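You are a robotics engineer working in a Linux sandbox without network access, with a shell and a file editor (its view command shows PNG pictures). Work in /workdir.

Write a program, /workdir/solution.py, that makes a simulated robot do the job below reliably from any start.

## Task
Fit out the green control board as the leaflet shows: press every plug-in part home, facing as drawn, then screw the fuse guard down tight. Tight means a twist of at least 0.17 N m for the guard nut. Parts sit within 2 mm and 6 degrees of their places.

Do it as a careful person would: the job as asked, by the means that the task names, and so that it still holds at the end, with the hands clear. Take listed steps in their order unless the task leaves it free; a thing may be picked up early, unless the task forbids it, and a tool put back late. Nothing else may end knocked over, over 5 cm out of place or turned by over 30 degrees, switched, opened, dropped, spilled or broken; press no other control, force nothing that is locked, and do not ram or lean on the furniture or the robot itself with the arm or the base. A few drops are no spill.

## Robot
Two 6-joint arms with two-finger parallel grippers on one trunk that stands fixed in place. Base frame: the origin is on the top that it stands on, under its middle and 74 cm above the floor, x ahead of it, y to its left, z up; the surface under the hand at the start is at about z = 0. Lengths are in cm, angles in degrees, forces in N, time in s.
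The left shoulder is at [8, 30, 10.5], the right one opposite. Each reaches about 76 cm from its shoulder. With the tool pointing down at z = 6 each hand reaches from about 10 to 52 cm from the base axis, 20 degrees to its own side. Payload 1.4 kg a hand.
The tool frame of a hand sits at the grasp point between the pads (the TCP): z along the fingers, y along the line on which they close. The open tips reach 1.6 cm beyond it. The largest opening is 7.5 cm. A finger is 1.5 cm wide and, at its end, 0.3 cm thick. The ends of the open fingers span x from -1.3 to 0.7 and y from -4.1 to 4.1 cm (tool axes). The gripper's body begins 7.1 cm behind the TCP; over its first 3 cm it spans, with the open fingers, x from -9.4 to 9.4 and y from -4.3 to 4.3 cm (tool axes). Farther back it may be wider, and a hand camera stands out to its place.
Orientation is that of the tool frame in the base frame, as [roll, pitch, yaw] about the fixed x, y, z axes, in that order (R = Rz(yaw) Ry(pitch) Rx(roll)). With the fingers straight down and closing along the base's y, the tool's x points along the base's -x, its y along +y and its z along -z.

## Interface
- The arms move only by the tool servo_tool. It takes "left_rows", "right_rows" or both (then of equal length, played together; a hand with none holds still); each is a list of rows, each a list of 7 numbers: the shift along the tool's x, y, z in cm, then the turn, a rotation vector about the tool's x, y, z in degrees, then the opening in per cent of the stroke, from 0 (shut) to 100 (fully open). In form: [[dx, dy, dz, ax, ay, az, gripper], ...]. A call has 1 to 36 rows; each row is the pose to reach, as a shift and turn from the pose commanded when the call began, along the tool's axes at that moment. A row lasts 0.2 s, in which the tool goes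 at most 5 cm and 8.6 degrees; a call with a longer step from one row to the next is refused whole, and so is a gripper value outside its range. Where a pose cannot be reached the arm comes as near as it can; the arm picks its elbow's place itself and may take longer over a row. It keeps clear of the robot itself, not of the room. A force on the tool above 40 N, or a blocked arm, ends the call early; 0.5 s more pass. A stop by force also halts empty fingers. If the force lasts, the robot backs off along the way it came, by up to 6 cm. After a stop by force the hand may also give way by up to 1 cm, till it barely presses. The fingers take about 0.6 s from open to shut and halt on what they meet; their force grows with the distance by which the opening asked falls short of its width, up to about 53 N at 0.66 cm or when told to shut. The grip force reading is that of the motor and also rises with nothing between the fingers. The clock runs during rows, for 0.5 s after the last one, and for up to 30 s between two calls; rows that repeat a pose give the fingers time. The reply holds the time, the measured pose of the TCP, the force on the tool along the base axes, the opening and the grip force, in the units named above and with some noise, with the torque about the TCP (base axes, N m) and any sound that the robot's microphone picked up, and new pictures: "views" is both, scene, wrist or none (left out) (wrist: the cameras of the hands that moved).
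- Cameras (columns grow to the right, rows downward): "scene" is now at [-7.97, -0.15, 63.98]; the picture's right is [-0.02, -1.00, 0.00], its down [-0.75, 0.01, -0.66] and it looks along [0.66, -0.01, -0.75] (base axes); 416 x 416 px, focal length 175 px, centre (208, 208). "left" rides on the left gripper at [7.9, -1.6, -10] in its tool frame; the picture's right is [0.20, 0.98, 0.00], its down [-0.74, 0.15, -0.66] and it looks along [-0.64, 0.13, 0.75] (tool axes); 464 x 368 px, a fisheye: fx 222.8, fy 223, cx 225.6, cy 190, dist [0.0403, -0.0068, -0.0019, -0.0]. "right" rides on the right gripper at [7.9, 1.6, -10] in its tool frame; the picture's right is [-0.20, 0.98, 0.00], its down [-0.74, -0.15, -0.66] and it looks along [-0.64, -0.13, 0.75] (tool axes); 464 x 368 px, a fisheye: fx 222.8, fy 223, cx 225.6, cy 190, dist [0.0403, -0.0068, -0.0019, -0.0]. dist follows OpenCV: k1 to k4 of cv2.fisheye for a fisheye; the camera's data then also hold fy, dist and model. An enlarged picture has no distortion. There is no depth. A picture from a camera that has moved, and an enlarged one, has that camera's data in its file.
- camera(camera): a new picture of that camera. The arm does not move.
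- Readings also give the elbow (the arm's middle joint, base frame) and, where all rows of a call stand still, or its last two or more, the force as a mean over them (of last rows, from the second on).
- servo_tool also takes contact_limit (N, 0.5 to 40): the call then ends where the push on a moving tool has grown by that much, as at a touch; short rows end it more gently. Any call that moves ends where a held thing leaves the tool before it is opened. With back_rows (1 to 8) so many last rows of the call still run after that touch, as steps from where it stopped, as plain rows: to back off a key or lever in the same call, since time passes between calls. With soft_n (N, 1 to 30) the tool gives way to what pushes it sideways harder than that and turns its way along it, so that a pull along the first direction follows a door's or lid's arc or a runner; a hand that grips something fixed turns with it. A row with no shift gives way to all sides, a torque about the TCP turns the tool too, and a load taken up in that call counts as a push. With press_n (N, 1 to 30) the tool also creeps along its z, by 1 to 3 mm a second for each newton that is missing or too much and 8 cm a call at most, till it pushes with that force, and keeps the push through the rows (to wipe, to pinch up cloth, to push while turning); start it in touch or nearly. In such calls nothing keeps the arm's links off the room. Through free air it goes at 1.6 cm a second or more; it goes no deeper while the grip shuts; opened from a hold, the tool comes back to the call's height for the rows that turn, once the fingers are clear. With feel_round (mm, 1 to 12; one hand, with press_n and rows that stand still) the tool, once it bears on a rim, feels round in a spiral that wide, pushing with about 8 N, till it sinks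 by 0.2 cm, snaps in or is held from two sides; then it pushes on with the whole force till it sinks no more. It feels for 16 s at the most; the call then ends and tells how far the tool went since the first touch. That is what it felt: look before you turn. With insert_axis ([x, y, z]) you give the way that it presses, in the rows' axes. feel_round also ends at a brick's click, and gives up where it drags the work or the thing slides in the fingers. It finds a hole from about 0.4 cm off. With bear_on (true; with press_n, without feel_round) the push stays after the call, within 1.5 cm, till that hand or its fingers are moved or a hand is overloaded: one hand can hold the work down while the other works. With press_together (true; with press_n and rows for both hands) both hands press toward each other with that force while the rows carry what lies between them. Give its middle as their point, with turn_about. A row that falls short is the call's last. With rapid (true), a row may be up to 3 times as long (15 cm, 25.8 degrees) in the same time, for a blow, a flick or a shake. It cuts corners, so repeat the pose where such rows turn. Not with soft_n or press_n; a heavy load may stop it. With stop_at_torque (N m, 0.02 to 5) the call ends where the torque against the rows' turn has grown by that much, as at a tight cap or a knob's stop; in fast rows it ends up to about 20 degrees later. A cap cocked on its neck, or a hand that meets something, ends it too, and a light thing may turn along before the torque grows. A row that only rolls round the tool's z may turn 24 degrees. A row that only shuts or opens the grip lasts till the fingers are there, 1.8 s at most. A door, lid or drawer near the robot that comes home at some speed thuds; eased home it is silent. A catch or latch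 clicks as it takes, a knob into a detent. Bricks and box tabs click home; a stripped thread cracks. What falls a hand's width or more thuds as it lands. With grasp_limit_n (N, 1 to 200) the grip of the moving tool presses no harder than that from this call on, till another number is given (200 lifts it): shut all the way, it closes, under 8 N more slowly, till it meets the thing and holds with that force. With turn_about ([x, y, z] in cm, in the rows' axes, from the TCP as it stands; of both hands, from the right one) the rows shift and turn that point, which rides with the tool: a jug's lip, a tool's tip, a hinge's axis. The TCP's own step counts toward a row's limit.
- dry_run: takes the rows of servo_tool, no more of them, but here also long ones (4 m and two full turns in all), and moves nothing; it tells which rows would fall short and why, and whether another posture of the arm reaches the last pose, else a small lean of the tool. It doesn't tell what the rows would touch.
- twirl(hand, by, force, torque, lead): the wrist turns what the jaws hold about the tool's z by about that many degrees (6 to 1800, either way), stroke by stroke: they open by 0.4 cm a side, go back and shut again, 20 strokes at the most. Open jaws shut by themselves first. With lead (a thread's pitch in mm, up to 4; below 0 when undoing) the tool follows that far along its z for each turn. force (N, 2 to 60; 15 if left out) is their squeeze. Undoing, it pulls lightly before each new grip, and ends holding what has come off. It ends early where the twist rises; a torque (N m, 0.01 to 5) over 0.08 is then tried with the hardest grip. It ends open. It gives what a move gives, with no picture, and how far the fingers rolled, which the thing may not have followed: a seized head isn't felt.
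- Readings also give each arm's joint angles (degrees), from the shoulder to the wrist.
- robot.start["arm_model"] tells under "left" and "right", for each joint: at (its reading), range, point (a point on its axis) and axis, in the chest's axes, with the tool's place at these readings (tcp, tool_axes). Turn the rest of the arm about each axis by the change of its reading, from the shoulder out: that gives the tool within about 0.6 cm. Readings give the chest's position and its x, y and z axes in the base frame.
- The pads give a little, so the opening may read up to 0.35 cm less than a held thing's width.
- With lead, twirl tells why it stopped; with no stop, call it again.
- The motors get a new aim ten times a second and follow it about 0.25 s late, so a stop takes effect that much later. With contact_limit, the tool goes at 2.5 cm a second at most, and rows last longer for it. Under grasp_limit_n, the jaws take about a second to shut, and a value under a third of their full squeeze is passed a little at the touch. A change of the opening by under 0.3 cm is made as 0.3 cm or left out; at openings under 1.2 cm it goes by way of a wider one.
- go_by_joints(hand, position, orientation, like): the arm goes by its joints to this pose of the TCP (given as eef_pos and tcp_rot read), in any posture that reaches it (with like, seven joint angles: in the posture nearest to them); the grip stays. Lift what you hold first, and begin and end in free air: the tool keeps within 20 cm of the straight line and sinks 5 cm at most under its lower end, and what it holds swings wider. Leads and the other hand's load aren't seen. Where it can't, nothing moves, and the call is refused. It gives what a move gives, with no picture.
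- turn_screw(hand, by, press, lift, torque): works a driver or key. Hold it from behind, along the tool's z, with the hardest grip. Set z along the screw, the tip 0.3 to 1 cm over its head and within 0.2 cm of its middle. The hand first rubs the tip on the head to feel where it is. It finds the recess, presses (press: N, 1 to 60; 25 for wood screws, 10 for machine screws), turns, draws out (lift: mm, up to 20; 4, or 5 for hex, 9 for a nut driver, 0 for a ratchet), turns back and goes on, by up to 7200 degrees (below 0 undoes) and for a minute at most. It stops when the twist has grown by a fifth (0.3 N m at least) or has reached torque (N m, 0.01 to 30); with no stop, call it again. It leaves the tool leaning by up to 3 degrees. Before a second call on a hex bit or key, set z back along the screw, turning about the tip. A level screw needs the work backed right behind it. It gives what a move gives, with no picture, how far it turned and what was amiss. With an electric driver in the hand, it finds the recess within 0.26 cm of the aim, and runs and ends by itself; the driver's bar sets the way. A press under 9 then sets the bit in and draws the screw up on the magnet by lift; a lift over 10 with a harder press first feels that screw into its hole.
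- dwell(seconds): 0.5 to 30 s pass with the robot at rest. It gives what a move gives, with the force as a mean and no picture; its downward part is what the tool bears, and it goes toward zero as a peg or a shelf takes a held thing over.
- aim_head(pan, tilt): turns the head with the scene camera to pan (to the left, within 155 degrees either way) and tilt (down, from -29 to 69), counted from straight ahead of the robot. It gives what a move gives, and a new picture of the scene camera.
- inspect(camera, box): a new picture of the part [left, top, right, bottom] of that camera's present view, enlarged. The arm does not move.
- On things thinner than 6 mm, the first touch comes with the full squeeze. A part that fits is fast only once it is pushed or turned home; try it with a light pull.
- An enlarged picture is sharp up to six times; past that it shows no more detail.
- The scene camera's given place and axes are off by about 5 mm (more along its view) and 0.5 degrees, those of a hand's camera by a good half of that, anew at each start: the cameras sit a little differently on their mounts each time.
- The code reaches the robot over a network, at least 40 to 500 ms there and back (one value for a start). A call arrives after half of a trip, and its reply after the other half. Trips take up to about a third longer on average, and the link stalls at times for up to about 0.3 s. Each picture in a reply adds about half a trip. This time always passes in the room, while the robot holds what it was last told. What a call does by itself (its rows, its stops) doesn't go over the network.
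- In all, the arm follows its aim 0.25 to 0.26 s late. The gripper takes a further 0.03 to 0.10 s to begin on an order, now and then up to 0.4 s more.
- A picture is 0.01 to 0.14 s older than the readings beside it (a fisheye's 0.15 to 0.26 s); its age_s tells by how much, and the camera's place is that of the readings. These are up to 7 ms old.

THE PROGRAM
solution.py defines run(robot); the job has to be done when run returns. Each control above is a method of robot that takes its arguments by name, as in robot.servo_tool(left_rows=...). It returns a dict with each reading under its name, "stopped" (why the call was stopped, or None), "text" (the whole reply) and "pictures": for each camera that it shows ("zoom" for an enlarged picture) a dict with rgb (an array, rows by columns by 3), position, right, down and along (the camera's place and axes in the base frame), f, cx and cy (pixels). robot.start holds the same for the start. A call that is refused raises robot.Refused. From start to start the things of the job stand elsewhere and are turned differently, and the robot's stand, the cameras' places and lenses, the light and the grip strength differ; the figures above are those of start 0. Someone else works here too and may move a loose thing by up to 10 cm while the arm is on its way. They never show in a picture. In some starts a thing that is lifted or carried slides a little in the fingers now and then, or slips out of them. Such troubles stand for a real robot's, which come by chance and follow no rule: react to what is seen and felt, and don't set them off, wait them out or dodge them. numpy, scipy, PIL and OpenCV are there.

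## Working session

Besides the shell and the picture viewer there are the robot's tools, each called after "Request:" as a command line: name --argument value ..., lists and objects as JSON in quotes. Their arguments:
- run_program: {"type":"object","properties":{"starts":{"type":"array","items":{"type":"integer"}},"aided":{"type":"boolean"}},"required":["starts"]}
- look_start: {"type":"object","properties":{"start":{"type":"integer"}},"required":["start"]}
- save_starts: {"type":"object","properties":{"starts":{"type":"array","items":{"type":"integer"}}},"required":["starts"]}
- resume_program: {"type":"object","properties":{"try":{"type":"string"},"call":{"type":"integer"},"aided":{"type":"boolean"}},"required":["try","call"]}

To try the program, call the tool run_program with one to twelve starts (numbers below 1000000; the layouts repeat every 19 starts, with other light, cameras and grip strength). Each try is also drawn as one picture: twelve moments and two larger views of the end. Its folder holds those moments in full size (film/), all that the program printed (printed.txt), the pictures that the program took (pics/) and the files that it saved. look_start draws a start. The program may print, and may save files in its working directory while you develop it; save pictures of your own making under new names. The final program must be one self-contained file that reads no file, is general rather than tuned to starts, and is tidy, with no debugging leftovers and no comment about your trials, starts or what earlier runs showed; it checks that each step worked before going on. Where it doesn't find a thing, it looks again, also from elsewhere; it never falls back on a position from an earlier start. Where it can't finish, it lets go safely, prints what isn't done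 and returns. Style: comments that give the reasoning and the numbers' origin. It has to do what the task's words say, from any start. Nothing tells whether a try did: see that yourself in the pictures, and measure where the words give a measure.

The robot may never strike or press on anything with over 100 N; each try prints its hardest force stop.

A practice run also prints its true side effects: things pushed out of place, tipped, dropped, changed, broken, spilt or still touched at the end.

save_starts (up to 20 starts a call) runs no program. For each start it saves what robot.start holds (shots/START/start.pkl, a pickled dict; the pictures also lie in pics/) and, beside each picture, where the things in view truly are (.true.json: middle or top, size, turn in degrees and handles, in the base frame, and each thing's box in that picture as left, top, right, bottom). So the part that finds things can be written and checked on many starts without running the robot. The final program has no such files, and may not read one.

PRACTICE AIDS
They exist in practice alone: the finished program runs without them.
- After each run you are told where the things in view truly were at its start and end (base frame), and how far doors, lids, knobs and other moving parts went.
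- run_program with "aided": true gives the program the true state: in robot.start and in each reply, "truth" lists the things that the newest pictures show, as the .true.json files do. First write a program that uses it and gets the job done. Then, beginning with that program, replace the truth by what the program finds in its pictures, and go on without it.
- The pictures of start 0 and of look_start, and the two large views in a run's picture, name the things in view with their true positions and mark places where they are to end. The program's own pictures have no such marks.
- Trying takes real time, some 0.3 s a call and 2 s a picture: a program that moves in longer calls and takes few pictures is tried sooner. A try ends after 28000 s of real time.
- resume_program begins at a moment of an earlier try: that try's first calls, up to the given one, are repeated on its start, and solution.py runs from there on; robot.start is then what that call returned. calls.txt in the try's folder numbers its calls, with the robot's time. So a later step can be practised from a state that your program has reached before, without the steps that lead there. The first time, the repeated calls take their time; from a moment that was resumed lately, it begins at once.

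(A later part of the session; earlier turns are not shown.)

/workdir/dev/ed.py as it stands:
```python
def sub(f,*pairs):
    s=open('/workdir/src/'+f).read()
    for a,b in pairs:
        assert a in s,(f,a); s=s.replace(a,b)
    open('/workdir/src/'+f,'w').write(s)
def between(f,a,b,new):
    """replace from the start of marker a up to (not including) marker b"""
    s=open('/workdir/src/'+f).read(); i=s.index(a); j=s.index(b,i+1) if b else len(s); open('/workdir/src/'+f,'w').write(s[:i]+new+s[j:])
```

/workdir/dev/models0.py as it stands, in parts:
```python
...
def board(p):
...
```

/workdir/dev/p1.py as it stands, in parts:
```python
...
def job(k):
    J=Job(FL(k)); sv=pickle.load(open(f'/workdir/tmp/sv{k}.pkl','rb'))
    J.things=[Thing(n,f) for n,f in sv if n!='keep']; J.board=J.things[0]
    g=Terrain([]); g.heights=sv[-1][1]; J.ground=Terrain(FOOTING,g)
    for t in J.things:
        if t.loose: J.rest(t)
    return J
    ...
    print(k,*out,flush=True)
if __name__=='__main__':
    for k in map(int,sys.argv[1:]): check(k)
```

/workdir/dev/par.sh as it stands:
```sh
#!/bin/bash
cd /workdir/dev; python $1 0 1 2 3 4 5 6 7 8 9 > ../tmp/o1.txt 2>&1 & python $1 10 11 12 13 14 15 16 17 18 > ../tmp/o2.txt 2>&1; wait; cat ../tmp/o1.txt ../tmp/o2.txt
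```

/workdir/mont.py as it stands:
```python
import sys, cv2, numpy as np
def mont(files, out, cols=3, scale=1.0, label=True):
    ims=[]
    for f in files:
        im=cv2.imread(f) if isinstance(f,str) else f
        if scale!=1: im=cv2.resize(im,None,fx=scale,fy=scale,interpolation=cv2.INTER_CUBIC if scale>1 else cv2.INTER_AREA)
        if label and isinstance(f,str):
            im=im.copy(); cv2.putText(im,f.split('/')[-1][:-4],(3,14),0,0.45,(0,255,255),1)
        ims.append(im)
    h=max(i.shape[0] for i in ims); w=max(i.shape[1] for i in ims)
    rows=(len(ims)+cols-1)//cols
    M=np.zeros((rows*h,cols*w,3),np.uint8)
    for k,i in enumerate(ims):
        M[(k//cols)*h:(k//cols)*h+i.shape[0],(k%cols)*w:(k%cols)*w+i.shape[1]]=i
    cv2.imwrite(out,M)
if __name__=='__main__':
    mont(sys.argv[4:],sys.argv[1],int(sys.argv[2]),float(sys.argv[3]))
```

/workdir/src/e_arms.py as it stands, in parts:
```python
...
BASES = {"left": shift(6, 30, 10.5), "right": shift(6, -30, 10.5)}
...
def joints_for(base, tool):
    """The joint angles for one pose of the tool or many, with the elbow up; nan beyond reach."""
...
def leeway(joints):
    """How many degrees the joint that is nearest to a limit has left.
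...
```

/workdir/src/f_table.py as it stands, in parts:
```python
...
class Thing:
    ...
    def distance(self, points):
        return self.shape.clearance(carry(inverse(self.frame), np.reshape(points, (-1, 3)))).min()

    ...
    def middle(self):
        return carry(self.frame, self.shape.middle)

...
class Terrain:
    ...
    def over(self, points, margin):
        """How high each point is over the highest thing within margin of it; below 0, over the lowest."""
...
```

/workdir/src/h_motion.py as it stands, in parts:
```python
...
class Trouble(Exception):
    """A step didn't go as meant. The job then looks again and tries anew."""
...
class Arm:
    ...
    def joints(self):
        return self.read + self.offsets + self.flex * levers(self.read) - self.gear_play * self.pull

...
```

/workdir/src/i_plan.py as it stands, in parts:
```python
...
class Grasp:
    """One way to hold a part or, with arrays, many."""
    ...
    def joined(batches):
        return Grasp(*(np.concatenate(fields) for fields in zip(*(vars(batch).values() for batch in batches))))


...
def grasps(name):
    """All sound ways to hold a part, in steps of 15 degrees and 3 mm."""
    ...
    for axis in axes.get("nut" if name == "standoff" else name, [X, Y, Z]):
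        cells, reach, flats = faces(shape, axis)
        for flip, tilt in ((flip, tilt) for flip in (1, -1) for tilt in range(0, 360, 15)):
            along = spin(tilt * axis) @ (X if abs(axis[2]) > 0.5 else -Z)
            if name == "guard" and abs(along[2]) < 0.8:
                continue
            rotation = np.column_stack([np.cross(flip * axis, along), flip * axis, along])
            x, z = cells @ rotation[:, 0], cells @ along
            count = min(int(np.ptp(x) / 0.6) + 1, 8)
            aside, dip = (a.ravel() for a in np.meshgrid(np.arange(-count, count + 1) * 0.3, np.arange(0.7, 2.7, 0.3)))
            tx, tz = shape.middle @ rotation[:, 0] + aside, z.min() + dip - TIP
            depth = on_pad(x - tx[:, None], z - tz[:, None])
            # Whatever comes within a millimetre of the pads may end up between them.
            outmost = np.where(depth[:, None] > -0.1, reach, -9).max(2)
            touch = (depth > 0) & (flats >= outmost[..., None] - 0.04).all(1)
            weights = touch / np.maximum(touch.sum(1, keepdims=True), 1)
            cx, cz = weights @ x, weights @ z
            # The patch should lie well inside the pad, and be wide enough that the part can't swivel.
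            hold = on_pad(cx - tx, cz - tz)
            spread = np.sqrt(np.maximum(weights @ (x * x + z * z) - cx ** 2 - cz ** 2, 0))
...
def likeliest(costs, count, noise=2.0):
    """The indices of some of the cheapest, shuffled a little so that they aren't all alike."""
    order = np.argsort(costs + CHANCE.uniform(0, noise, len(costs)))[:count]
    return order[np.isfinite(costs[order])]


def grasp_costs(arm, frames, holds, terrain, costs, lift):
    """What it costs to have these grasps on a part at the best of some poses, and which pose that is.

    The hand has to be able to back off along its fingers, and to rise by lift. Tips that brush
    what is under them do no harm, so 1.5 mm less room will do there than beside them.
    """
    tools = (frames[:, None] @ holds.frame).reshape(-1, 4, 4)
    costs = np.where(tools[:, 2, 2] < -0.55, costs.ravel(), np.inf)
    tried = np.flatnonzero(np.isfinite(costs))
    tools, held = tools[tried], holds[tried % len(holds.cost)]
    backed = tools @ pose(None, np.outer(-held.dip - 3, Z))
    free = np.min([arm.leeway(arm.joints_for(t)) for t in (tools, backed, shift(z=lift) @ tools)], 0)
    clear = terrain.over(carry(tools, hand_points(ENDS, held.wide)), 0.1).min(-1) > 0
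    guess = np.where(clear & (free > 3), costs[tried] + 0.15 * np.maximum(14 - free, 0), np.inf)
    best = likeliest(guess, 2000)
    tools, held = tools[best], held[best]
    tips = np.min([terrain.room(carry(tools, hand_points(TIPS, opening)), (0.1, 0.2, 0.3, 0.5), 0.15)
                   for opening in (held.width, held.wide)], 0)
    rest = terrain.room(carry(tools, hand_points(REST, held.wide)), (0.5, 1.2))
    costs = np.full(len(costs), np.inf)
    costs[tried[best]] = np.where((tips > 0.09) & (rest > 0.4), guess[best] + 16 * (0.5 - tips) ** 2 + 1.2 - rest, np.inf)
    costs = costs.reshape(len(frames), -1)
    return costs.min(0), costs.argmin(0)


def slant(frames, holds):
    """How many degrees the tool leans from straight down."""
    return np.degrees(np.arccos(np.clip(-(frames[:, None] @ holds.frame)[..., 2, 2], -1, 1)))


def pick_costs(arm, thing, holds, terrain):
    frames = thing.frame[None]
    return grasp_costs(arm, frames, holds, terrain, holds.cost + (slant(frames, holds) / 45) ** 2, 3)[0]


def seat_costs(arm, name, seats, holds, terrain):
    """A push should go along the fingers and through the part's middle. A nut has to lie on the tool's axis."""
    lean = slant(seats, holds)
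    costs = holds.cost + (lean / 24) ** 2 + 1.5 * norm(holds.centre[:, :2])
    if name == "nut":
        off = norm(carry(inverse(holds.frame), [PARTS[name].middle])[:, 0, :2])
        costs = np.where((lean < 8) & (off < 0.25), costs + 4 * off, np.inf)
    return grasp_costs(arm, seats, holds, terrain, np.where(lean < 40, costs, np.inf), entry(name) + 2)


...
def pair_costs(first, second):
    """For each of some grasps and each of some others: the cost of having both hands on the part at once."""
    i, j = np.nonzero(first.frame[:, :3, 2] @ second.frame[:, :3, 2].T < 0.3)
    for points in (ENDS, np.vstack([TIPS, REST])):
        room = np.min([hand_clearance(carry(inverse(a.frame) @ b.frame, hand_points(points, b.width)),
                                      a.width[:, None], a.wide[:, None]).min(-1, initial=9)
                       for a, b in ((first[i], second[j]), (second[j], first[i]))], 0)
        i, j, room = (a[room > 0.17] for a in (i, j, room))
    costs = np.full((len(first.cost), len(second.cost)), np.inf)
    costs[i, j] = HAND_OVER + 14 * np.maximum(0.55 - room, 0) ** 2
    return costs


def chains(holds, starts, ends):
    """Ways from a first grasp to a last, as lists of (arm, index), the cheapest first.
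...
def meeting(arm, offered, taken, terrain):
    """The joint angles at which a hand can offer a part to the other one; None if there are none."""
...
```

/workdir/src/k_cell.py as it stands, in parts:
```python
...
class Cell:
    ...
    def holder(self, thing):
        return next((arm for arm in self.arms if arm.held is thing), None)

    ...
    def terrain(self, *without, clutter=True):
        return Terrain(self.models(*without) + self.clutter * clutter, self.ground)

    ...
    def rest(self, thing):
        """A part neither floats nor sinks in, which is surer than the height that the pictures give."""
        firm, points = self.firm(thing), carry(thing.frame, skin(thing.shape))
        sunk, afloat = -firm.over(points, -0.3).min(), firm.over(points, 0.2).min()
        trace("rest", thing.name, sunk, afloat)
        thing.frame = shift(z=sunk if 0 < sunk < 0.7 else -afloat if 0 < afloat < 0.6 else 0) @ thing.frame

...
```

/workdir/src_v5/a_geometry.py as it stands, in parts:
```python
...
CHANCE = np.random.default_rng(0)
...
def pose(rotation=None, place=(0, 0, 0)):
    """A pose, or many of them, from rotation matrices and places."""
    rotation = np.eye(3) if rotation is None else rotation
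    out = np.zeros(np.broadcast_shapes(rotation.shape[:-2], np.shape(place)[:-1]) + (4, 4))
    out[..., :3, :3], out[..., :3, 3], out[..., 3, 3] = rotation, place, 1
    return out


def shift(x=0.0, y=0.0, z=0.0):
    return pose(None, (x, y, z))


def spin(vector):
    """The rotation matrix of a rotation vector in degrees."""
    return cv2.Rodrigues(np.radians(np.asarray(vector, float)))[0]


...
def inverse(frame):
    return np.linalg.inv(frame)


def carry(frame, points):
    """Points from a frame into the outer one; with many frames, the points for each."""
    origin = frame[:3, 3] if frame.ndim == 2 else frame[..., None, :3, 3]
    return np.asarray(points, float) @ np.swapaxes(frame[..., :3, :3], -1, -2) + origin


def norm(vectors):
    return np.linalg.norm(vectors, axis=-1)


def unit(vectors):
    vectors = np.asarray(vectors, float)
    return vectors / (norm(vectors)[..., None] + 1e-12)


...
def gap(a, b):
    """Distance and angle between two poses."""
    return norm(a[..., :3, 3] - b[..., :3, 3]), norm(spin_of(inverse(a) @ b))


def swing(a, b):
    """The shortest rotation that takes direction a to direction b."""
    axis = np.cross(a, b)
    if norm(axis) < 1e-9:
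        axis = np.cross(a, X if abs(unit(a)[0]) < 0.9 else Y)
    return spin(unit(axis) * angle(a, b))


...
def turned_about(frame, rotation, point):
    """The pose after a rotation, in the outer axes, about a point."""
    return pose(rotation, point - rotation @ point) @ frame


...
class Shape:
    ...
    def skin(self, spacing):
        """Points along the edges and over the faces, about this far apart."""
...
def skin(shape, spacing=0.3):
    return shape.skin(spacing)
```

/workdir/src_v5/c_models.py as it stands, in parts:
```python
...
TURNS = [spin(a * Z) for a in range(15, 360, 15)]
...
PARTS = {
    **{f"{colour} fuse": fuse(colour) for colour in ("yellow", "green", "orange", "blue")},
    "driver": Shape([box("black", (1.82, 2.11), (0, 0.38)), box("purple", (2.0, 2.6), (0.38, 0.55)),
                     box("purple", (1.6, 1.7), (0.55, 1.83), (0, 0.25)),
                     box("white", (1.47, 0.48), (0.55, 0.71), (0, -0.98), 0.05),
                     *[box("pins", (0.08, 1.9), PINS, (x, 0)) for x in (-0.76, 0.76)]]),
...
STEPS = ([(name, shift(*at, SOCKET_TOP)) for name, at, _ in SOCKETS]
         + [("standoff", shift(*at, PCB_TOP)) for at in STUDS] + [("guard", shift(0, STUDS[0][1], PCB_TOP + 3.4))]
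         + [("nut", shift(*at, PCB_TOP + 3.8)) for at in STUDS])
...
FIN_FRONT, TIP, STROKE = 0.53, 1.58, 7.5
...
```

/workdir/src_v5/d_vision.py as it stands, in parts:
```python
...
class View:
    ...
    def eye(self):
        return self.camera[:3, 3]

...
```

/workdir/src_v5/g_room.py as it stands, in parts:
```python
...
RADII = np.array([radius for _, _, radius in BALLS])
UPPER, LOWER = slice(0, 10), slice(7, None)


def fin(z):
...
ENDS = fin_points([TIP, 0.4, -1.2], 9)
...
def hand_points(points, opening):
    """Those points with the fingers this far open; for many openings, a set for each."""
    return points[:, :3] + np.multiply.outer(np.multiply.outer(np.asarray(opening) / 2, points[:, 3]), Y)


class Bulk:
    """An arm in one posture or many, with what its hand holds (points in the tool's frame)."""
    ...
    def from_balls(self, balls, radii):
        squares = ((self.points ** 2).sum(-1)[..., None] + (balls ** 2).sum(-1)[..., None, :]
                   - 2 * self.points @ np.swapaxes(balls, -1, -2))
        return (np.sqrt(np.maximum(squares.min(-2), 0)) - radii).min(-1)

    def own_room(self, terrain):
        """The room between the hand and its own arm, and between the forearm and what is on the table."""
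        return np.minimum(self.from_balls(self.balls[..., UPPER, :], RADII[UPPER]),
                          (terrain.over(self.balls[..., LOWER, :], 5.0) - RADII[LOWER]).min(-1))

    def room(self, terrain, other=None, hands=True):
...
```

```bash
cd /workdir; grep -n -A3 -E '^(def|class) ' src/a_geometry.py | grep -v '^--' | cut -c1-170 | head -150; cat dev/hooks.py; cat dev/ed.py
```

```text
23:def pose(rotation=None, place=(0, 0, 0)):
24-    """A pose, or many of them, from rotation matrices and places."""
25-    rotation = np.eye(3) if rotation is None else rotation
26-    out = np.zeros(np.broadcast_shapes(rotation.shape[:-2], np.shape(place)[:-1]) + (4, 4))
31:def shift(x=0.0, y=0.0, z=0.0):
32-    return pose(None, (x, y, z))
33-
34-
35:def spin(vector):
36-    """The rotation matrix of a rotation vector in degrees."""
37-    return cv2.Rodrigues(np.radians(np.asarray(vector, float)))[0]
38-
40:def turn(vector):
41-    return pose(spin(vector))
42-
43-
44:def spin_of(matrix):
45-    """The rotation vector, in degrees, of a rotation matrix or a pose."""
46-    return Rotation.from_matrix(matrix[..., :3, :3]).as_rotvec(degrees=True)
47-
49:def inverse(frame):
50-    return np.linalg.inv(frame)
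51-
52-
53:def carry(frame, points):
54-    """Points from a frame into the outer one; with many frames, the points for each."""
55-    origin = frame[:3, 3] if frame.ndim == 2 else frame[..., None, :3, 3]
56-    return np.asarray(points, float) @ np.swapaxes(frame[..., :3, :3], -1, -2) + origin
59:def norm(vectors):
60-    return np.linalg.norm(vectors, axis=-1)
61-
62-
63:def unit(vectors):
64-    vectors = np.asarray(vectors, float)
65-    return vectors / (norm(vectors)[..., None] + 1e-12)
66-
68:def angle(a, b):
69-    return float(np.degrees(np.arccos(np.clip(unit(a) @ unit(b), -1, 1))))
70-
71-
72:def gap(a, b):
73-    """Distance and angle between two poses."""
74-    return norm(a[..., :3, 3] - b[..., :3, 3]), norm(spin_of(inverse(a) @ b))
75-
77:def swing(a, b):
78-    """The shortest rotation that takes direction a to direction b."""
79-    axis = np.cross(a, b)
80-    if norm(axis) < 1e-9:
85:def between(a, b, shares):
86-    """Poses on the straight way from one to another."""
87-    turns = Rotation.from_rotvec(np.outer(shares, spin_of(inverse(a) @ b)), degrees=True).as_matrix()
88-    return pose(a[:3, :3] @ turns, a[:3, 3] + np.outer(shares, b[:3, 3] - a[:3, 3]))
91:def turned_about(frame, rotation, point):
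92-    """The pose after a rotation, in the outer axes, about a point."""
93-    return pose(rotation, point - rotation @ point) @ frame
94-
100:class Solid:
101-    """The convex hull of some corners, made of one stuff; its edges may be rounded."""
102-
103-    def __init__(self, corners, stuff, radius=0.0):
112:def box(stuff, size, z, at=(0, 0), radius=0.0):
113-    """A box of this size in x and y, between two heights."""
114-    return Solid([(at[0] + i * size[0] / 2, at[1] + j * size[1] / 2, k)
115-                  for i in (-1, 1) for j in (-1, 1) for k in z], stuff, radius)
118:def rod(stuff, diameter, z, at=(0, 0), sides=16):
119-    """An upright cylinder, as a prism of the same mean width."""
120-    r = diameter * np.pi / (2 * sides * np.sin(np.pi / sides))
121-    return Solid([(at[0] + r * np.cos(a), at[1] + r * np.sin(a), k)
125:class Shape:
126-    def __init__(self, solids, alike=()):
127-        """alike: the turns about its middle that leave it as it is."""
128-        self.solids = solids
193:def skin(shape, spacing=0.3):
194-    return shape.skin(spacing)


# ---- development hooks (not in the final program) ----
import os as _os, pickle as _pickle, time as _time, threading as _threading, faulthandler as _fh, traceback as _tb
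_S = dict(n=0, link=None, log=None, t0=_time.time())
def _fmt(x):
    if isinstance(x, (float, np.floating)): return '%.2f' % x
    if isinstance(x, np.ndarray): return np.array2string(x, precision=2, suppress_small=True, max_line_width=300)
    if isinstance(x, list): return str([(a, int(b)) for a, b in x])
    return str(x)
def trace(*a):
    if _S['log'] is None: _S['log'] = open('log.txt', 'a')
    c = _S['link'].reply['clock'] if _S['link'] else 0
    _S['log'].write('%4.0f c%d ' % (c, _S.get('calls', 0)) + ' '.join(map(_fmt, a)) + '\n'); _S['log'].flush()
def _slim(v):
    p = dict(v.picture); p['rgb'] = cv2.imencode('.png', p['rgb'], [cv2.IMWRITE_PNG_COMPRESSION, 1])[1]
    return dict(p=p, camera=v.camera, grey=getattr(v, 'grey', None), mat=v.mat)
def _name(shape):
    return next((n for n, s in {**PARTS, **FIXTURES}.items() if s is shape), None) or ('lump' if shape is LUMP else ('fingers', 2 * (np.abs(shape.corners[:, 1]).min() - .03)) if len(shape.solids) == 12 else 'footing')
def trace_keep(tag, data):
    _S['n'] += 1; _os.makedirs('d', exist_ok=True); _pickle.dump(data, open('d/%04d_%s.pkl' % (_S['n'], tag.replace(' ', '_')), 'wb')); return _S['n']
def trace_off(tag, arm, place):
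    off = inverse(place) @ arm.load; trace(tag, offset(arm, place), spin_of(arm.load @ inverse(place)), 'F', arm.force)
def _rec(kind, d):
    with open('rec.pkl', 'ab') as f: _pickle.dump((kind, d), f)
def trace_play(arm, n):
    _rec('play', dict(hand=arm.name, aim=arm.aim, read=arm.read, n=n))
def trace_run(ap, tool, run_in, force, miss, short):
    arm = ap.arm; trace('run', arm.name, '%.1f' % run_in, 'aside', norm(miss - short * ap.ahead), 'short', short, 'ang', gap(arm.tool, tool)[1])
    _rec('run', dict(hand=arm.name, aim=arm.aim, read=arm.read, way=ap.way, gain=ap.gain, run_in=run_in, force=force, goal=arm.joints_for(tool), joints=arm.joints, held=arm.held and arm.held.name))
def trace_fit(tag, fit, guess=None):
    n = trace_keep(tag, dict(guess=guess, views=[_slim(v) for v in fit.views], name=_name(fit.shape), frame=fit.frame, frames=fit.frames, others=[(_name(s), f) for s, f in fit.others], support=fit.support))
    trace('  #%d' % n, tag, 'sup', fit.support, *(['merit', fit.merit] if 'merit' in vars(fit) else []))
def trace_view(tag, view, models):
    n = trace_keep(tag, dict(views=[_slim(view)], models=[(_name(s), f) for s, f in models])); trace('  #%d' % n, tag)
_vi = View.__init__
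def _view(self, picture, camera, grey, mat='mat'):
    _vi(self, picture, camera, grey, mat); self.grey = grey if np.ndim(grey) == 1 else np.median(grey.reshape(-1, 3)[::97], 0)
View.__init__ = _view
_call = Link.call
def _logged(self, name, **k):
    _S['link'] = self; _S['calls'] = _S.get('calls', 0) + 1
    r = _call(self, name, **k)
    if r.get('stopped'): trace('STOPPED', r['stopped'], r['text'][-300:])
    for key in r:
        if key not in _KNOWN and not key.endswith(_ENDS) and 'joints allow' not in key and 'times; it' not in key: trace('KEY', key, str(r[key])[:200])
    return r
_KNOWN = ('stopped', 'text', 'clock', 'chest position', 'chest axes', 'head pan, tilt', 'pictures', 'truth')
_ENDS = ('_eef_pos', '_tcp_rot', '_wrist_force', '_moment', '_gripper_width', '_finger_force', '_joint angles', '_elbow', '_mean force')
Link.call = _logged
def _watchdog(seconds):
    def bite():
        _time.sleep(seconds); _fh.dump_traceback(file=open('watchdog.txt', 'w')); _os._exit(3)
    _threading.Thread(target=bite, daemon=True).start()
_run = run
def run(robot):
    _watchdog(WATCHDOG)
    try: _run(robot)
    except Exception:
        trace(_tb.format_exc()); print(_tb.format_exc()[-500:])
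    trace('END real', _time.time() - _S['t0'], 'cpu', _time.process_time())
_look=Arm.look
def _lk(self,point,half):
    v=_look(self,point,half); v.picture=dict(v.picture,hand=self.name,aim=self.aim.copy(),read=self.read,given=self.given_mount,width=self.width,force=self.force,tool=self.tool); return v
Arm.look=_lk
def sub(f,*pairs):
    s=open('/workdir/src/'+f).read()
    for a,b in pairs:
        assert a in s,(f,a); s=s.replace(a,b)
    open('/workdir/src/'+f,'w').write(s)
def between(f,a,b,new):
    """replace from the start of marker a up to (not including) marker b"""
    s=open('/workdir/src/'+f).read(); i=s.index(a); j=s.index(b,i+1) if b else len(s); open('/workdir/src/'+f,'w').write(s[:i]+new+s[j:])
```

```bash
cd /workdir/dev; cp -r ../src ../src_v6; cat > /tmp/e.py <<'EOF'
from ed import *
sub('g_room.py',
('''UPPER, LOWER = slice(0, 10), slice(7, None)
''','''UPPER, LOWER = slice(0, 10), slice(7, None)
UNDERSIDE = unit([-Z, *(r @ X - down * Z for r in TURNS[1::3] for down in (0, 1))])
'''),
('''        return np.minimum(self.from_balls(self.balls[..., UPPER, :], RADII[UPPER]),
                          (terrain.over(self.balls[..., LOWER, :], 5.0) - RADII[LOWER]).min(-1))
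''','''        forearm = self.balls[..., LOWER, None, :] + RADII[LOWER, None, None] * UNDERSIDE
        return np.minimum(self.from_balls(self.balls[..., UPPER, :], RADII[UPPER]),
                          terrain.room(forearm, (0.5, 1.2, 2.5)).min(-1))
'''))
sub('i_plan.py',
('''            count = min(int(np.ptp(x) / 0.6) + 1, 8)
            aside, dip = (a.ravel() for a in np.meshgrid(np.arange(-count, count + 1) * 0.3, np.arange(0.7, 2.7, 0.3)))
            tx, tz = shape.middle @ rotation[:, 0] + aside, z.min() + dip - TIP
''','''            count, step = min(int(np.ptp(x) / 0.6) + 1, 8), max(np.ptp(x) / 20, 0.3)
            aside, dip = (a.ravel() for a in np.meshgrid(np.arange(-count, count + 1) * step, np.arange(0.7, 2.7, 0.3)))
            tx = shape.middle @ rotation[:, 0] + aside
            # The guard is so long that only what lies near the fingers counts as its nearest point.
            tz = np.where(np.abs(x - tx[:, None]) < (0.6 if name == "guard" else 9), z, 99).min(1) + dip - TIP
'''),
('''    free = np.min([arm.leeway(arm.joints_for(t)) for t in (tools, backed, shift(z=lift) @ tools)], 0)
''','''    joints = arm.joints_for(np.array([tools, backed, shift(z=lift) @ tools]))
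    free = arm.leeway(joints).min(0)
'''),
('''    costs = np.full(len(costs), np.inf)
    costs[tried[best]] = np.where((tips > 0.09) & (rest > 0.4), guess[best] + 16 * (0.5 - tips) ** 2 + 1.2 - rest, np.inf)
''','''    best, tips, rest = (a[(tips > 0.09) & (rest > 0.4)] for a in (best, tips, rest))
    own = Bulk(arm.base, joints[:2, best], 3.0).own_room(terrain).min(0)
    costs = np.full(len(costs), np.inf)
    costs[tried[best]] = np.where(own > 0.45, guess[best] + 16 * (0.5 - tips) ** 2 + 1.2 - rest + 2.5 - own, np.inf)
'''),
('''    """A push should go along the fingers and through the part's middle. A nut has to lie on the tool's axis."""
''','''    """A push should go along the fingers and through the part's middle."""
'''),
('''    if name == "nut":
        off = norm(carry(inverse(holds.frame), [PARTS[name].middle])[:, 0, :2])
        costs = np.where((lean < 8) & (off < 0.25), costs + 4 * off, np.inf)
''',''),
('''    i, j = np.nonzero(first.frame[:, :3, 2] @ second.frame[:, :3, 2].T < 0.3)
''','''    apart = norm(first.centre[:, None] - second.centre)
    i, j = np.nonzero((first.frame[:, :3, 2] @ second.frame[:, :3, 2].T < 0.3) | (apart > 8))
'''),
('''def seat_costs(''','''def any_pick(arms, thing, terrain):
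    """The best way to pick a part up at all, as arm, grasp and skew; None if there is none.

    For want of room or reach the hand may come less deep, and askew: the pads square the part up as they close.
    """
    sound, pad, found = grasps(thing.name), np.array([-0.3, 0, 1.1]), []
    overlap = 2 * (TIP - ((sound.centre - sound.frame[:, :3, 3]) * sound.frame[:, :3, 2]).sum(1))
    skews = sorted((abs(lean) / 6 + abs(roll) / 12 + 6 * back, lean, roll, back)
                   for lean in (0, 8, -8, 17, -17) for roll in (0, 20, -20) for back in (0, 0.3))
    for cost, lean, roll, back in skews:
        if cost + 2 > min([option[0] for option in found], default=99):
            break
        left = overlap - back - sound.width / 2 * np.sin(np.radians(abs(lean)))
        holds = replace(sound, frame=sound.frame @ shift(z=-back), wide=sound.wide + np.hypot(lean, roll) / 35,
                        dip=sound.dip - back, cost=sound.cost + cost + 4 * np.maximum(0.6 - left, 0))[left > 0.25]
        skew = turned_about(np.eye(4), spin([lean, 0, roll]), pad)
        for arm in arms:
            costs = pick_costs(arm, thing, replace(holds, frame=holds.frame @ skew), terrain)
            found += [(costs[i], arm, holds[i], skew) for i in likeliest(costs, 1, 0.5)]
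    return min(found, key=lambda option: option[0])[1:] if found else None


@lru_cache(None)
def resting_poses(shape):
    """The poses in which a shape lies on the table, over the origin, and rights itself from a tilt of 8 degrees."""
    corners, poses = shape.corners - shape.middle, []
    for down in unit(np.unique(ConvexHull(corners).equations[:, :3].round(2), axis=0)):
        rotation = swing(down, -Z)
        height, *tilted = (-(corners @ (spin(8 * axis) @ rotation)[2]).min() for axis in [Z, *(r @ X for r in TURNS[1::3])])
        if min(tilted) > height:
            poses.append(pose(rotation, height * Z) @ shift(*-shape.middle))
    return np.array(poses)


def resting_place(arm, terrain):
    """A pose in which a hand can set its part down: with room round it, in both arms' reach, and best upright."""
    shape, count = arm.held.shape, 4000
    rests = resting_poses(shape)
    rests = rests[CHANCE.integers(len(rests), size=count)] if len(rests) < 12 else rests[np.abs(rests[:, 2, 2]) > 0.9]
    spots = CHANCE.uniform((11, -45, 0), (50, 45, 0), (count, 3))
    turns = Rotation.from_euler("z", CHANCE.uniform(0, 360, (count, 1)), degrees=True).as_matrix()
    frames = pose(turns, spots) @ np.resize(rests, (count, 4, 4))
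    footprints = carry(frames, skin(shape, 1.5)) * [1, 1, 0]
    room = sum(terrain.over(footprints, margin).min(1) >= 0 for margin in (1.2, 2.5, 4))
    # Where the fingertips stand out under the part, it has to fall the last bit.
    fall = np.maximum(-carry(frames @ arm.grasp.frame, hand_points(ENDS, arm.grasp.wide))[..., 2].min(1), 0)
    frames[:, 2, 3] += fall + 0.25
    far = np.max([norm(spots[:, :2] - base[:2, 3]) for base in BASES.values()], 0)
    costs = 1.5 * (3 - room) + np.maximum(far - 42, 0) / 4 + 4 * fall + 2 * (frames[:, 2, 2] < 0.9)
    costs = np.where(room > 0, costs, np.inf)[:, None] + (slant(frames, arm.grasp[None]) / 45) ** 2
    cost, index = grasp_costs(arm, frames, arm.grasp[None], terrain, costs, 3)
    if not np.isfinite(cost[0]):
        raise Trouble(f"there is no free place for the {arm.held.name}")
    return frames[index[0]]


def seat_costs('''))
EOF
PYTHONPATH=.:$PYTHONPATH python /tmp/e.py; head -22 ../src/a_geometry.py; sed -n 125,194p ../src/a_geometry.py
cat > p3.py <<'EOF'
from p1 import *
def plan(J,thing,seats,holder=None):
    name=thing.name; holds=grasps(name); terrain=J.terrain(thing)
    if holder: holds=Grasp.joined([holds,replace(holder.grasp,cost=0.)[None]])
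    starts={a:np.full(len(holds.cost),np.inf) if holder else pick_costs(a,thing,holds,terrain) for a in J.arms}
    if holder: starts[holder][-1]=0
    ends={a:seat_costs(a,name,J.board.frame@seats,holds,terrain)[0] for a in J.arms}
    C=chains(holds,starts,ends)
    for cost,chain in C[:40]:
        if all(meeting(g,holds[a],holds[b],terrain) is not None for (g,a),(_,b) in zip(chain,chain[1:])): return '%d(%.0f)'%(len(chain),cost)
def aside(J,thing,seats=None):
    t=time.time(); f=any_pick(J.arms,thing,J.terrain(thing))
    if not f: return 'NOPICK'
    arm,g,skew=f; s='pick[%.0f %.1f %.0fs]'%(gap(skew,np.eye(4))[1],g.cost,time.time()-t); arm.held,arm.grasp=thing,g
    r=seats is not None and plan(J,thing,seats,arm)
    if not r:
        thing.frame=resting_place(arm,J.terrain()); s+='down%s'%thing.middle[:2].round(); arm.held=None; J.rest(thing)
        r=seats is not None and (plan(J,thing,seats) or 'NO')
    arm.held=None
    return s+(r or '')
def check(k):
    J=job(k); out=[]
    for name,seat in STEPS:
        L=[t for t in J.things if t.name==name and t.loose]
        if not L: out.append(name[:4]+':none'); continue
        thing=sorted(L,key=lambda t:J.board.distance(t.middle))[0]
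        pts=carry(J.board.frame@seat,skin(thing.shape))
        for t in J.things:
            if t.loose and t is not thing and t.name!='guard' and t.distance(pts)<2: out.append('<%s %s>'%(t.name[:4],aside(J,t)))
        seats=seat@thing.shape.alike; seats=seats[::2] if len(seats)>2 else seats
        out.append('%s:%s'%(name[:4],plan(J,thing,seats) or aside(J,thing,seats)))
        thing.frame,thing.loose=J.board.frame@seat,False
    print(k,*out,flush=True)
if __name__=='__main__':
  for k in map(int,sys.argv[1:]): check(k)
EOF
python - <<'EOF'
from eng import *
for n,s in PARTS.items(): print(n,len(resting_poses(s)),resting_poses(s)[:,2,:3].round(1).tolist()[:8],len(grasps(n).cost))
EOF
time ./par.sh p3.py
```

```text
import warnings
from dataclasses import dataclass, replace
from functools import cached_property, lru_cache

import cv2
import numpy as np
from numpy.lib.stride_tricks import sliding_window_view
from scipy.linalg import block_diag
from scipy.spatial import ConvexHull
from scipy.spatial.transform import Rotation

cv2.setNumThreads(1)
CHANCE = np.random.default_rng(0)


# ----------------------------------------------------------------------------------------------
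# Poses: 4 x 4 matrices, lengths in cm, angles in degrees
# ----------------------------------------------------------------------------------------------

X, Y, Z = np.eye(3)


class Shape:
    def __init__(self, solids, alike=()):
        """alike: the turns about its middle that leave it as it is."""
        self.solids = solids
        faces = np.cumsum([0] + [len(s.planes) for s in solids])
        corners = np.cumsum([0] + [len(s.corners) for s in solids])
        self.first = faces[:-1]
        self.planes = np.vstack([s.planes for s in solids])
        self.corners = np.vstack([s.corners for s in solids])
        self.stuff = np.repeat([STUFF_INDEX[s.stuff] for s in solids], np.diff(faces))
        self.radius = np.repeat([s.radius for s in solids], np.diff(faces))
        self.edges = np.vstack([s.edges + [c, c, f, f] for s, c, f in zip(solids, corners, faces)])
        self.low, self.high = self.corners.min(0), self.corners.max(0)
        self.middle = (self.low + self.high) / 2
        self.reach = norm(self.corners - self.middle).max()
        self.alike = np.array([turned_about(np.eye(4), r, self.middle) for r in (np.eye(3), *alike)])

    def cast(self, origin, rays):
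        """Distance along each ray to the first face that it meets, and that face (-1: none)."""
        distance, face = np.full(len(rays), np.inf), np.full(len(rays), -1)
        rays = rays.astype(np.float32)
        to_middle = self.middle - origin
        near = np.flatnonzero(to_middle @ to_middle - (rays @ to_middle) ** 2 < self.reach ** 2)
        if not len(near):
            return distance, face
        slope = self.planes[:, :3].astype(np.float32) @ rays[near].T
        slope[np.abs(slope) < 1e-7] = 1e-7
        cross = (-(self.planes[:, :3] @ origin + self.planes[:, 3])).astype(np.float32)[:, None] / slope
        enter, leave = np.where(slope < 0, cross, -np.inf), np.where(slope > 0, cross, np.inf)
        for first, solid in zip(self.first, self.solids):
            rows = slice(first, first + len(solid.planes))
            t = enter[rows].max(0)
            hit = np.flatnonzero((t > 0) & (t <= leave[rows].min(0)) & (t < distance[near]))
            if len(hit):
                distance[near[hit]] = t[hit]
                face[near[hit]] = first + enter[rows][:, hit].argmax(0)
        return distance, face

    def differ(self, a, b):
        """The angle between two poses, as far as it shows."""
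        traces = (a[:3, :3] * (b @ self.alike)[:, :3, :3]).sum((1, 2))
        return np.degrees(np.arccos(np.clip((traces.max() - 1) / 2, -1, 1)))

    def clearance(self, points):
        """How far each point lies outside (below 0: inside). Near corners it errs on the safe side."""
        heights = self.planes[:, :3].astype(np.float32) @ points.T.astype(np.float32)
        heights += self.planes[:, 3:].astype(np.float32)
        return np.min([heights[f:f + len(s.planes)].max(0) for f, s in zip(self.first, self.solids)], 0)

    def skin(self, spacing):
        """Points along the edges and over the faces, about this far apart."""
        points = []
        for solid in self.solids:
            for a, b in solid.corners[solid.edges[:, :2]]:
                points.append(np.linspace(a, b, int(norm(b - a) / spacing) + 2))
            for plane in solid.planes:
                rim = solid.corners[np.abs(solid.corners @ plane[:3] + plane[3]) < 1e-4]
                axes = swing(Z, plane[:3])[:, :2]
                flat = (rim - rim[0]) @ axes
                grid = np.meshgrid(*[np.arange(a + spacing, b, spacing) for a, b in zip(flat.min(0), flat.max(0))])
                grid = rim[0] + np.stack(grid, -1).reshape(-1, 2) @ axes.T
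                points.append(grid[(grid @ solid.planes[:, :3].T + solid.planes[:, 3]).max(1) < 1e-4])
        points = np.vstack(points)
        points = points[self.clearance(points) > -0.02]
        return points[np.unique(np.round(points / (0.6 * spacing)), axis=0, return_index=True)[1]]


@lru_cache(None)
def skin(shape, spacing=0.3):
    return shape.skin(spacing)
yellow fuse 6 [[1.0, 0.0, 0.0], [0.0, 1.0, 0.0], [0.0, 0.0, 1.0], [-0.0, 0.0, -1.0], [0.0, -1.0, 0.0], [-1.0, 0.0, 0.0]] 5534
green fuse 6 [[1.0, 0.0, 0.0], [0.0, 1.0, 0.0], [0.0, 0.0, 1.0], [-0.0, 0.0, -1.0], [0.0, -1.0, 0.0], [-1.0, 0.0, 0.0]] 5534
orange fuse 6 [[1.0, 0.0, 0.0], [0.0, 1.0, 0.0], [0.0, 0.0, 1.0], [-0.0, 0.0, -1.0], [0.0, -1.0, 0.0], [-1.0, 0.0, 0.0]] 5534
blue fuse 6 [[1.0, 0.0, 0.0], [0.0, 1.0, 0.0], [0.0, 0.0, 1.0], [-0.0, 0.0, -1.0], [0.0, -1.0, 0.0], [-1.0, 0.0, 0.0]] 5534
driver 17 [[1.0, 0.0, 0.0], [1.0, 0.0, 0.2], [1.0, 0.0, -0.1], [0.0, 0.9, -0.5], [0.0, 1.0, 0.0], [0.0, 1.0, 0.3], [0.0, 0.9, -0.5], [0.0, 0.9, -0.5]] 3853
relay 19 [[1.0, 0.0, 0.0], [0.8, 0.0, 0.5], [0.4, 0.4, 0.8], [0.4, -0.4, 0.8], [0.1, 0.0, -1.0], [0.0, 0.0, -1.0], [0.0, 1.0, 0.0], [0.0, 0.1, -1.0]] 7537
arming plug 8 [[1.0, 0.0, 0.0], [0.8, 0.0, 0.6], [0.8, 0.0, -0.7], [0.0, 1.0, 0.0], [0.0, 0.0, 1.0], [0.0, -1.0, 0.0], [-0.8, 0.0, -0.7], [-1.0, 0.0, 0.0]] 5687
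radio 15 [[1.0, 0.0, 0.0], [0.8, 0.0, 0.6], [0.5, 0.0, -0.9], [0.4, 0.1, -0.9], [0.3, 0.3, -0.9], [0.2, -0.8, -0.6], [0.0, 1.0, 0.0], [0.0, 0.7, -0.7]] 6149
processor 16 [[0.9, 0.0, 0.5], [0.9, 0.0, 0.5], [0.0, 0.7, -0.7], [0.0, -0.7, -0.7], [0.0, 1.0, 0.0], [0.0, 1.0, 0.2], [0.0, 0.7, -0.7], [0.0, 0.7, -0.8]] 2422
standoff 58 [[1.0, 0.2, 0.0], [1.0, -0.2, 0.0], [0.8, 0.6, 0.0], [0.8, -0.6, 0.0], [0.6, 0.8, 0.0], [0.6, -0.8, 0.0], [0.2, 1.0, 0.0], [0.2, -1.0, 0.0]] 15140
guard 12 [[0.0, 0.0, 1.0], [0.0, 0.0, -1.0], [0.0, 1.0, 0.0], [0.0, 0.0, 1.0], [0.0, 0.0, -1.0], [0.0, 0.0, 1.0], [-0.0, 0.0, -1.0], [0.0, -0.0, 1.0]] 2380
nut 82 [[1.0, 0.2, 0.0], [1.0, -0.2, 0.0], [0.9, 0.5, 0.0], [0.9, -0.5, 0.0], [0.7, 0.1, 0.7], [0.7, -0.1, 0.7], [0.7, 0.7, 0.0], [0.7, 0.1, 0.7]] 10135
Traceback (most recent call last):
  File "/workdir/dev/p3.py", line 35, in <module>
    for k in map(int,sys.argv[1:]): check(k)
                                    ~~~~~^^^
  File "/workdir/dev/p3.py", line 29, in check
    if t.loose and t is not thing and t.name!='guard' and t.distance(pts)<2: out.append('<%s %s>'%(t.name[:4],aside(J,t)))
                                                                                                              ~~~~~^^^^^
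  File "/workdir/dev/p3.py", line 17, in aside
    thing.frame=resting_place(arm,J.terrain()); s+='down%s'%thing.middle[:2].round(); arm.held=None; J.rest(thing)
                ~~~~~~~~~~~~~^^^^^^^^^^^^^^^^^
  File "/workdir/src/i_plan.py", line 184, in resting_place
    raise Trouble(f"there is no free place for the {arm.held.name}")
eng.Trouble: there is no free place for the radio
10 yell:pick[8 2.1 0s]3(8) gree:3(11) oran:2(11) blue:none driv:2(8) driv:3(12) driv:2(8) rela:1(2) rela:2(6) armi:2(6) radi:2(8) proc:1(4) stan:1(2) stan:1(4) guar:1(5) nut:2(7) nut:1(2)
11 yell:2(9) gree:2(7) oran:1(2) blue:3(11) <rela pick[0 0.5 0s]down[14.  2.]> driv:2(6) driv:2(7) driv:none rela:1(1) rela:2(5) armi:2(5) radi:2(7) proc:3(10) stan:1(2) stan:1(2) guar:1(1) nut:2(6) nut:2(8)
12 yell:2(6) gree:2(6) oran:pick[8 1.5 0s]down[13. -8.]2(5) blue:2(6) driv:2(7) driv:1(4) driv:2(7) rela:1(1) rela:1(3) armi:2(10) radi:2(6) proc:2(8) stan:1(2) stan:1(1) guar:1(1) nut:1(1) nut:none
13 yell:3(10) gree:2(6) oran:2(7) blue:2(10) driv:pick[8 2.4 0s]2(5) driv:2(7) driv:2(5) rela:2(6) rela:1(3) armi:2(5) radi:2(5) proc:1(2) stan:1(3) stan:1(2) guar:1(1) nut:1(3) nut:3(12)
14 yell:2(6) gree:2(6) oran:2(7) blue:2(13) driv:2(6) driv:2(6) driv:2(6) rela:1(1) rela:1(3) armi:2(6) radi:2(6) proc:2(10) stan:1(2) stan:1(1) guar:1(1) nut:2(6) nut:1(1)
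15 yell:2(11) gree:2(8) <radi pick[0 1.0 0s]down[16. -9.]> oran:2(6) <armi pick[8 3.5 0s]down[13. 10.]> blue:1(5) driv:2(6) driv:2(5) driv:2(6) rela:1(1) rela:pick[20 2.2 0s]3(13) armi:2(5) radi:1(2) proc:1(2) stan:1(2) stan:1(2) guar:1(1) nut:2(7) nut:1(2)
16 yell:2(9) gree:2(6) oran:2(8) blue:2(8) driv:2(6) driv:2(7) driv:2(5) rela:1(1) rela:1(1) armi:2(6) radi:2(9) proc:3(11) stan:1(2) stan:1(1) guar:1(1) nut:1(1) nut:1(1)
17 <blue pick[0 3.8 0s]down[ 12. -10.]> yell:2(6) gree:2(7) oran:2(9) blue:2(6) driv:2(6) driv:2(10) driv:2(7) rela:1(4) rela:2(5) armi:2(12) radi:2(7) proc:1(1) stan:1(2) stan:1(2) guar:1(1) nut:2(6) nut:1(2)
18 yell:2(6) <blue pick[0 2.1 0s]down[13.  1.]> gree:2(6) oran:pick[8 3.2 0s]3(9) blue:2(6) driv:2(5) driv:2(5) driv:2(6) rela:1(1) rela:1(2) armi:2(6) radi:2(6) proc:1(1) stan:1(2) stan:1(2) guar:1(1) nut:2(7) nut:1(2)
real	1m27.388s
user	1m20.304s
sys	0m7.316s
```

```bash
cd /workdir/dev; cat > /tmp/e.py <<'EOF'
from ed import *
between('i_plan.py','@lru_cache(None)\ndef resting_poses','    spots = CHANCE.uniform((11','''@lru_cache(None)
def resting_poses(shape):
    """The poses in which a shape lies on the table, over the origin, and rights itself from a tilt of 8 degrees."""
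    corners, poses = shape.corners - shape.middle, []
    around = np.array([spin(a * Z) @ X for a in range(0, 360, 3)])
    for down in unit(np.unique(ConvexHull(corners).equations[:, :3].round(3), axis=0)):
        lying = corners @ swing(down, -Z).T
        height = -lying[:, 2].min()
        if (lying[lying[:, 2] < 0.02 - height] @ around.T).max(0).min() > 0.14 * height:
            poses.append(pose(swing(down, -Z), height * Z) @ shift(*-shape.middle))
    return np.array(poses)


def resting_place(arm, terrain):
    """A pose in which a hand can set its part down: with room round it, in both arms' reach, and best upright."""
    shape, count = arm.held.shape, 4000
    rests = resting_poses(shape)
    odds = np.where(np.abs(rests[:, 2, 2]) > 0.99, len(rests), 3)
    rests = CHANCE.choice(rests, count, p=odds / odds.sum())
''')
sub('i_plan.py',('pose(turns, spots) @ np.resize(rests, (count, 4, 4))','pose(turns, spots) @ rests'))
EOF
PYTHONPATH=.:$PYTHONPATH python /tmp/e.py
python - <<'EOF'
from eng import *
for n,s in list(PARTS.items())[3:]: print(n,len(resting_poses(s)),resting_poses(s)[:,2,:3].round(1).tolist()[:9],len(grasps(n).cost))
EOF
time ./par.sh p3.py
```

```text
blue fuse 5 [[1.0, 0.0, 0.0], [0.0, 1.0, 0.0], [-0.0, 0.0, -1.0], [0.0, -1.0, 0.0], [-1.0, 0.0, 0.0]] 5534
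driver 5 [[0.0, 1.0, 0.3], [0.0, 0.9, -0.5], [0.0, 0.0, 1.0], [-0.0, 0.0, -1.0], [0.0, -1.0, 0.3]] 3853
relay 10 [[1.0, 0.0, 0.0], [0.4, 0.4, 0.8], [0.4, -0.4, 0.8], [0.0, 1.0, 0.0], [0.0, 0.0, 1.0], [-0.0, 0.0, -1.0], [0.0, -1.0, 0.0], [-0.4, -0.4, 0.8], [-0.4, 0.4, 0.8]] 7537
arming plug 6 [[1.0, 0.0, 0.0], [0.7, 0.0, -0.7], [0.0, 1.0, 0.0], [0.0, -1.0, 0.0], [-0.7, 0.0, -0.7], [-1.0, 0.0, 0.0]] 5687
radio 7 [[1.0, 0.0, 0.0], [0.5, 0.0, -0.9], [0.0, 1.0, 0.0], [0.0, 0.7, -0.7], [0.0, -1.0, 0.0], [-0.8, 0.0, 0.6], [-1.0, 0.0, 0.0]] 6149
processor 4 [[0.0, 1.0, 0.2], [0.0, 0.0, 1.0], [0.0, -1.0, 0.2], [-0.1, 0.0, -1.0]] 2422
standoff 74 [[1.0, 0.2, 0.0], [1.0, -0.2, 0.0], [0.8, 0.6, 0.0], [0.8, -0.6, 0.0], [0.6, 0.8, 0.0], [0.6, -0.8, 0.0], [0.2, 1.0, 0.0], [0.2, -1.0, 0.0], [0.0, 0.0, 1.0]] 15140
guard 14 [[0.0, 0.0, 1.0], [0.0, 0.0, -1.0], [0.0, -0.0, 1.0], [0.0, -0.0, -1.0], [0.0, 0.0, 1.0], [0.0, 0.0, -1.0], [0.0, 0.0, 1.0], [-0.0, 0.0, -1.0], [0.0, -0.0, 1.0]] 2380
nut 78 [[1.0, 0.2, 0.0], [1.0, -0.2, 0.0], [0.9, 0.5, 0.0], [0.9, -0.5, 0.0], [0.7, 0.7, 0.0], [0.7, -0.7, 0.0], [0.5, 0.9, 0.0], [0.5, -0.9, 0.0], [0.2, 1.0, 0.0]] 10135
0 <radi pick[0 0.2 0s]down[14. -3.]> yell:2(6) gree:2(6) oran:1(5) blue:2(7) driv:2(7) driv:3(11) driv:2(6) rela:3(10) rela:1(3) armi:2(9) radi:2(5) proc:1(2) stan:1(2) stan:2(8) guar:1(1) nut:2(7) nut:1(1)
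1 yell:2(6) gree:2(5) oran:none blue:2(6) driv:2(5) driv:2(6) driv:2(5) rela:2(5) rela:2(5) armi:2(5) radi:2(6) proc:3(13) stan:1(2) stan:1(1) guar:1(1) nut:1(2) nut:1(3)
2 <blue pick[0 0.9 0s]down[11.  4.]> yell:2(6) gree:2(8) <nut pick[0 0.6 0s]down[ 13. -13.]> oran:1(8) blue:2(6) driv:2(5) driv:2(6) driv:2(5) rela:1(2) rela:1(2) armi:3(14) radi:2(6) proc:1(3) stan:1(1) stan:1(1) guar:1(1) nut:1(1) nut:3(13)
3 yell:2(11) gree:2(8) oran:1(1) blue:1(4) <rela pick[0 0.5 0s]down[16. -2.]> driv:2(8) driv:pick[8 2.4 0s]2(6) driv:2(8) rela:2(7) rela:1(1) armi:2(7) radi:2(9) proc:1(4) stan:1(1) stan:1(2) guar:1(1) nut:1(4) nut:2(7)
4 yell:2(6) gree:2(7) oran:2(6) blue:2(11) driv:3(14) driv:2(7) driv:2(7) <radi pick[0 0.2 0s]down[17.  4.]> rela:1(1) rela:1(4) armi:2(6) radi:1(2) proc:1(3) stan:1(2) stan:1(2) guar:1(1) nut:1(2) nut:2(9)
Traceback (most recent call last):
  File "/workdir/dev/p3.py", line 35, in <module>
    for k in map(int,sys.argv[1:]): check(k)
                                    ~~~~~^^^
  File "/workdir/dev/p3.py", line 29, in check
    if t.loose and t is not thing and t.name!='guard' and t.distance(pts)<2: out.append('<%s %s>'%(t.name[:4],aside(J,t)))
                                                                                                              ~~~~~^^^^^
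  File "/workdir/dev/p3.py", line 17, in aside
    thing.frame=resting_place(arm,J.terrain()); s+='down%s'%thing.middle[:2].round(); arm.held=None; J.rest(thing)
                ~~~~~~~~~~~~~^^^^^^^^^^^^^^^^^
  File "/workdir/src/i_plan.py", line 186, in resting_place
    raise Trouble(f"there is no free place for the {arm.held.name}")
eng.Trouble: there is no free place for the driver
10 yell:pick[8 2.1 0s]3(8) gree:3(11) oran:2(11) blue:none driv:2(8) driv:3(12) driv:2(8) rela:1(2) rela:2(6) armi:2(6) radi:2(8) proc:1(4) stan:1(2) stan:1(4) guar:1(5) nut:2(7) nut:1(2)
11 yell:2(9) gree:2(7) oran:1(2) blue:3(11) <rela pick[0 0.5 0s]down[12. -0.]> driv:2(6) driv:2(7) driv:none rela:1(1) rela:2(5) armi:2(5) radi:2(7) proc:3(10) stan:1(2) stan:1(2) guar:1(1) nut:2(6) nut:2(8)
12 yell:2(6) gree:2(6) oran:pick[8 1.5 0s]down[12. -9.]2(6) blue:2(6) driv:2(7) driv:1(4) driv:2(7) rela:1(1) rela:1(3) armi:2(10) radi:2(6) proc:2(8) stan:1(2) stan:1(1) guar:1(1) nut:1(1) nut:none
13 yell:3(10) gree:2(6) oran:2(7) blue:2(10) driv:pick[8 2.4 0s]2(5) driv:2(7) driv:2(5) rela:2(6) rela:1(3) armi:2(5) radi:2(5) proc:1(2) stan:1(3) stan:1(2) guar:1(1) nut:1(3) nut:1(4)
14 yell:2(6) gree:2(6) oran:2(7) blue:2(13) driv:2(6) driv:2(6) driv:2(6) rela:1(1) rela:1(3) armi:2(6) radi:2(6) proc:2(10) stan:1(2) stan:1(1) guar:1(1) nut:2(6) nut:1(1)
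Traceback (most recent call last):
  File "/workdir/dev/p3.py", line 35, in <module>
    for k in map(int,sys.argv[1:]): check(k)
                                    ~~~~~^^^
  File "/workdir/dev/p3.py", line 29, in check
    if t.loose and t is not thing and t.name!='guard' and t.distance(pts)<2: out.append('<%s %s>'%(t.name[:4],aside(J,t)))
                                                                                                              ~~~~~^^^^^
  File "/workdir/dev/p3.py", line 17, in aside
    thing.frame=resting_place(arm,J.terrain()); s+='down%s'%thing.middle[:2].round(); arm.held=None; J.rest(thing)
                ~~~~~~~~~~~~~^^^^^^^^^^^^^^^^^
  File "/workdir/src/i_plan.py", line 186, in resting_place
    raise Trouble(f"there is no free place for the {arm.held.name}")
eng.Trouble: there is no free place for the radio
real	1m1.899s
user	1m47.803s
sys	0m8.653s
```

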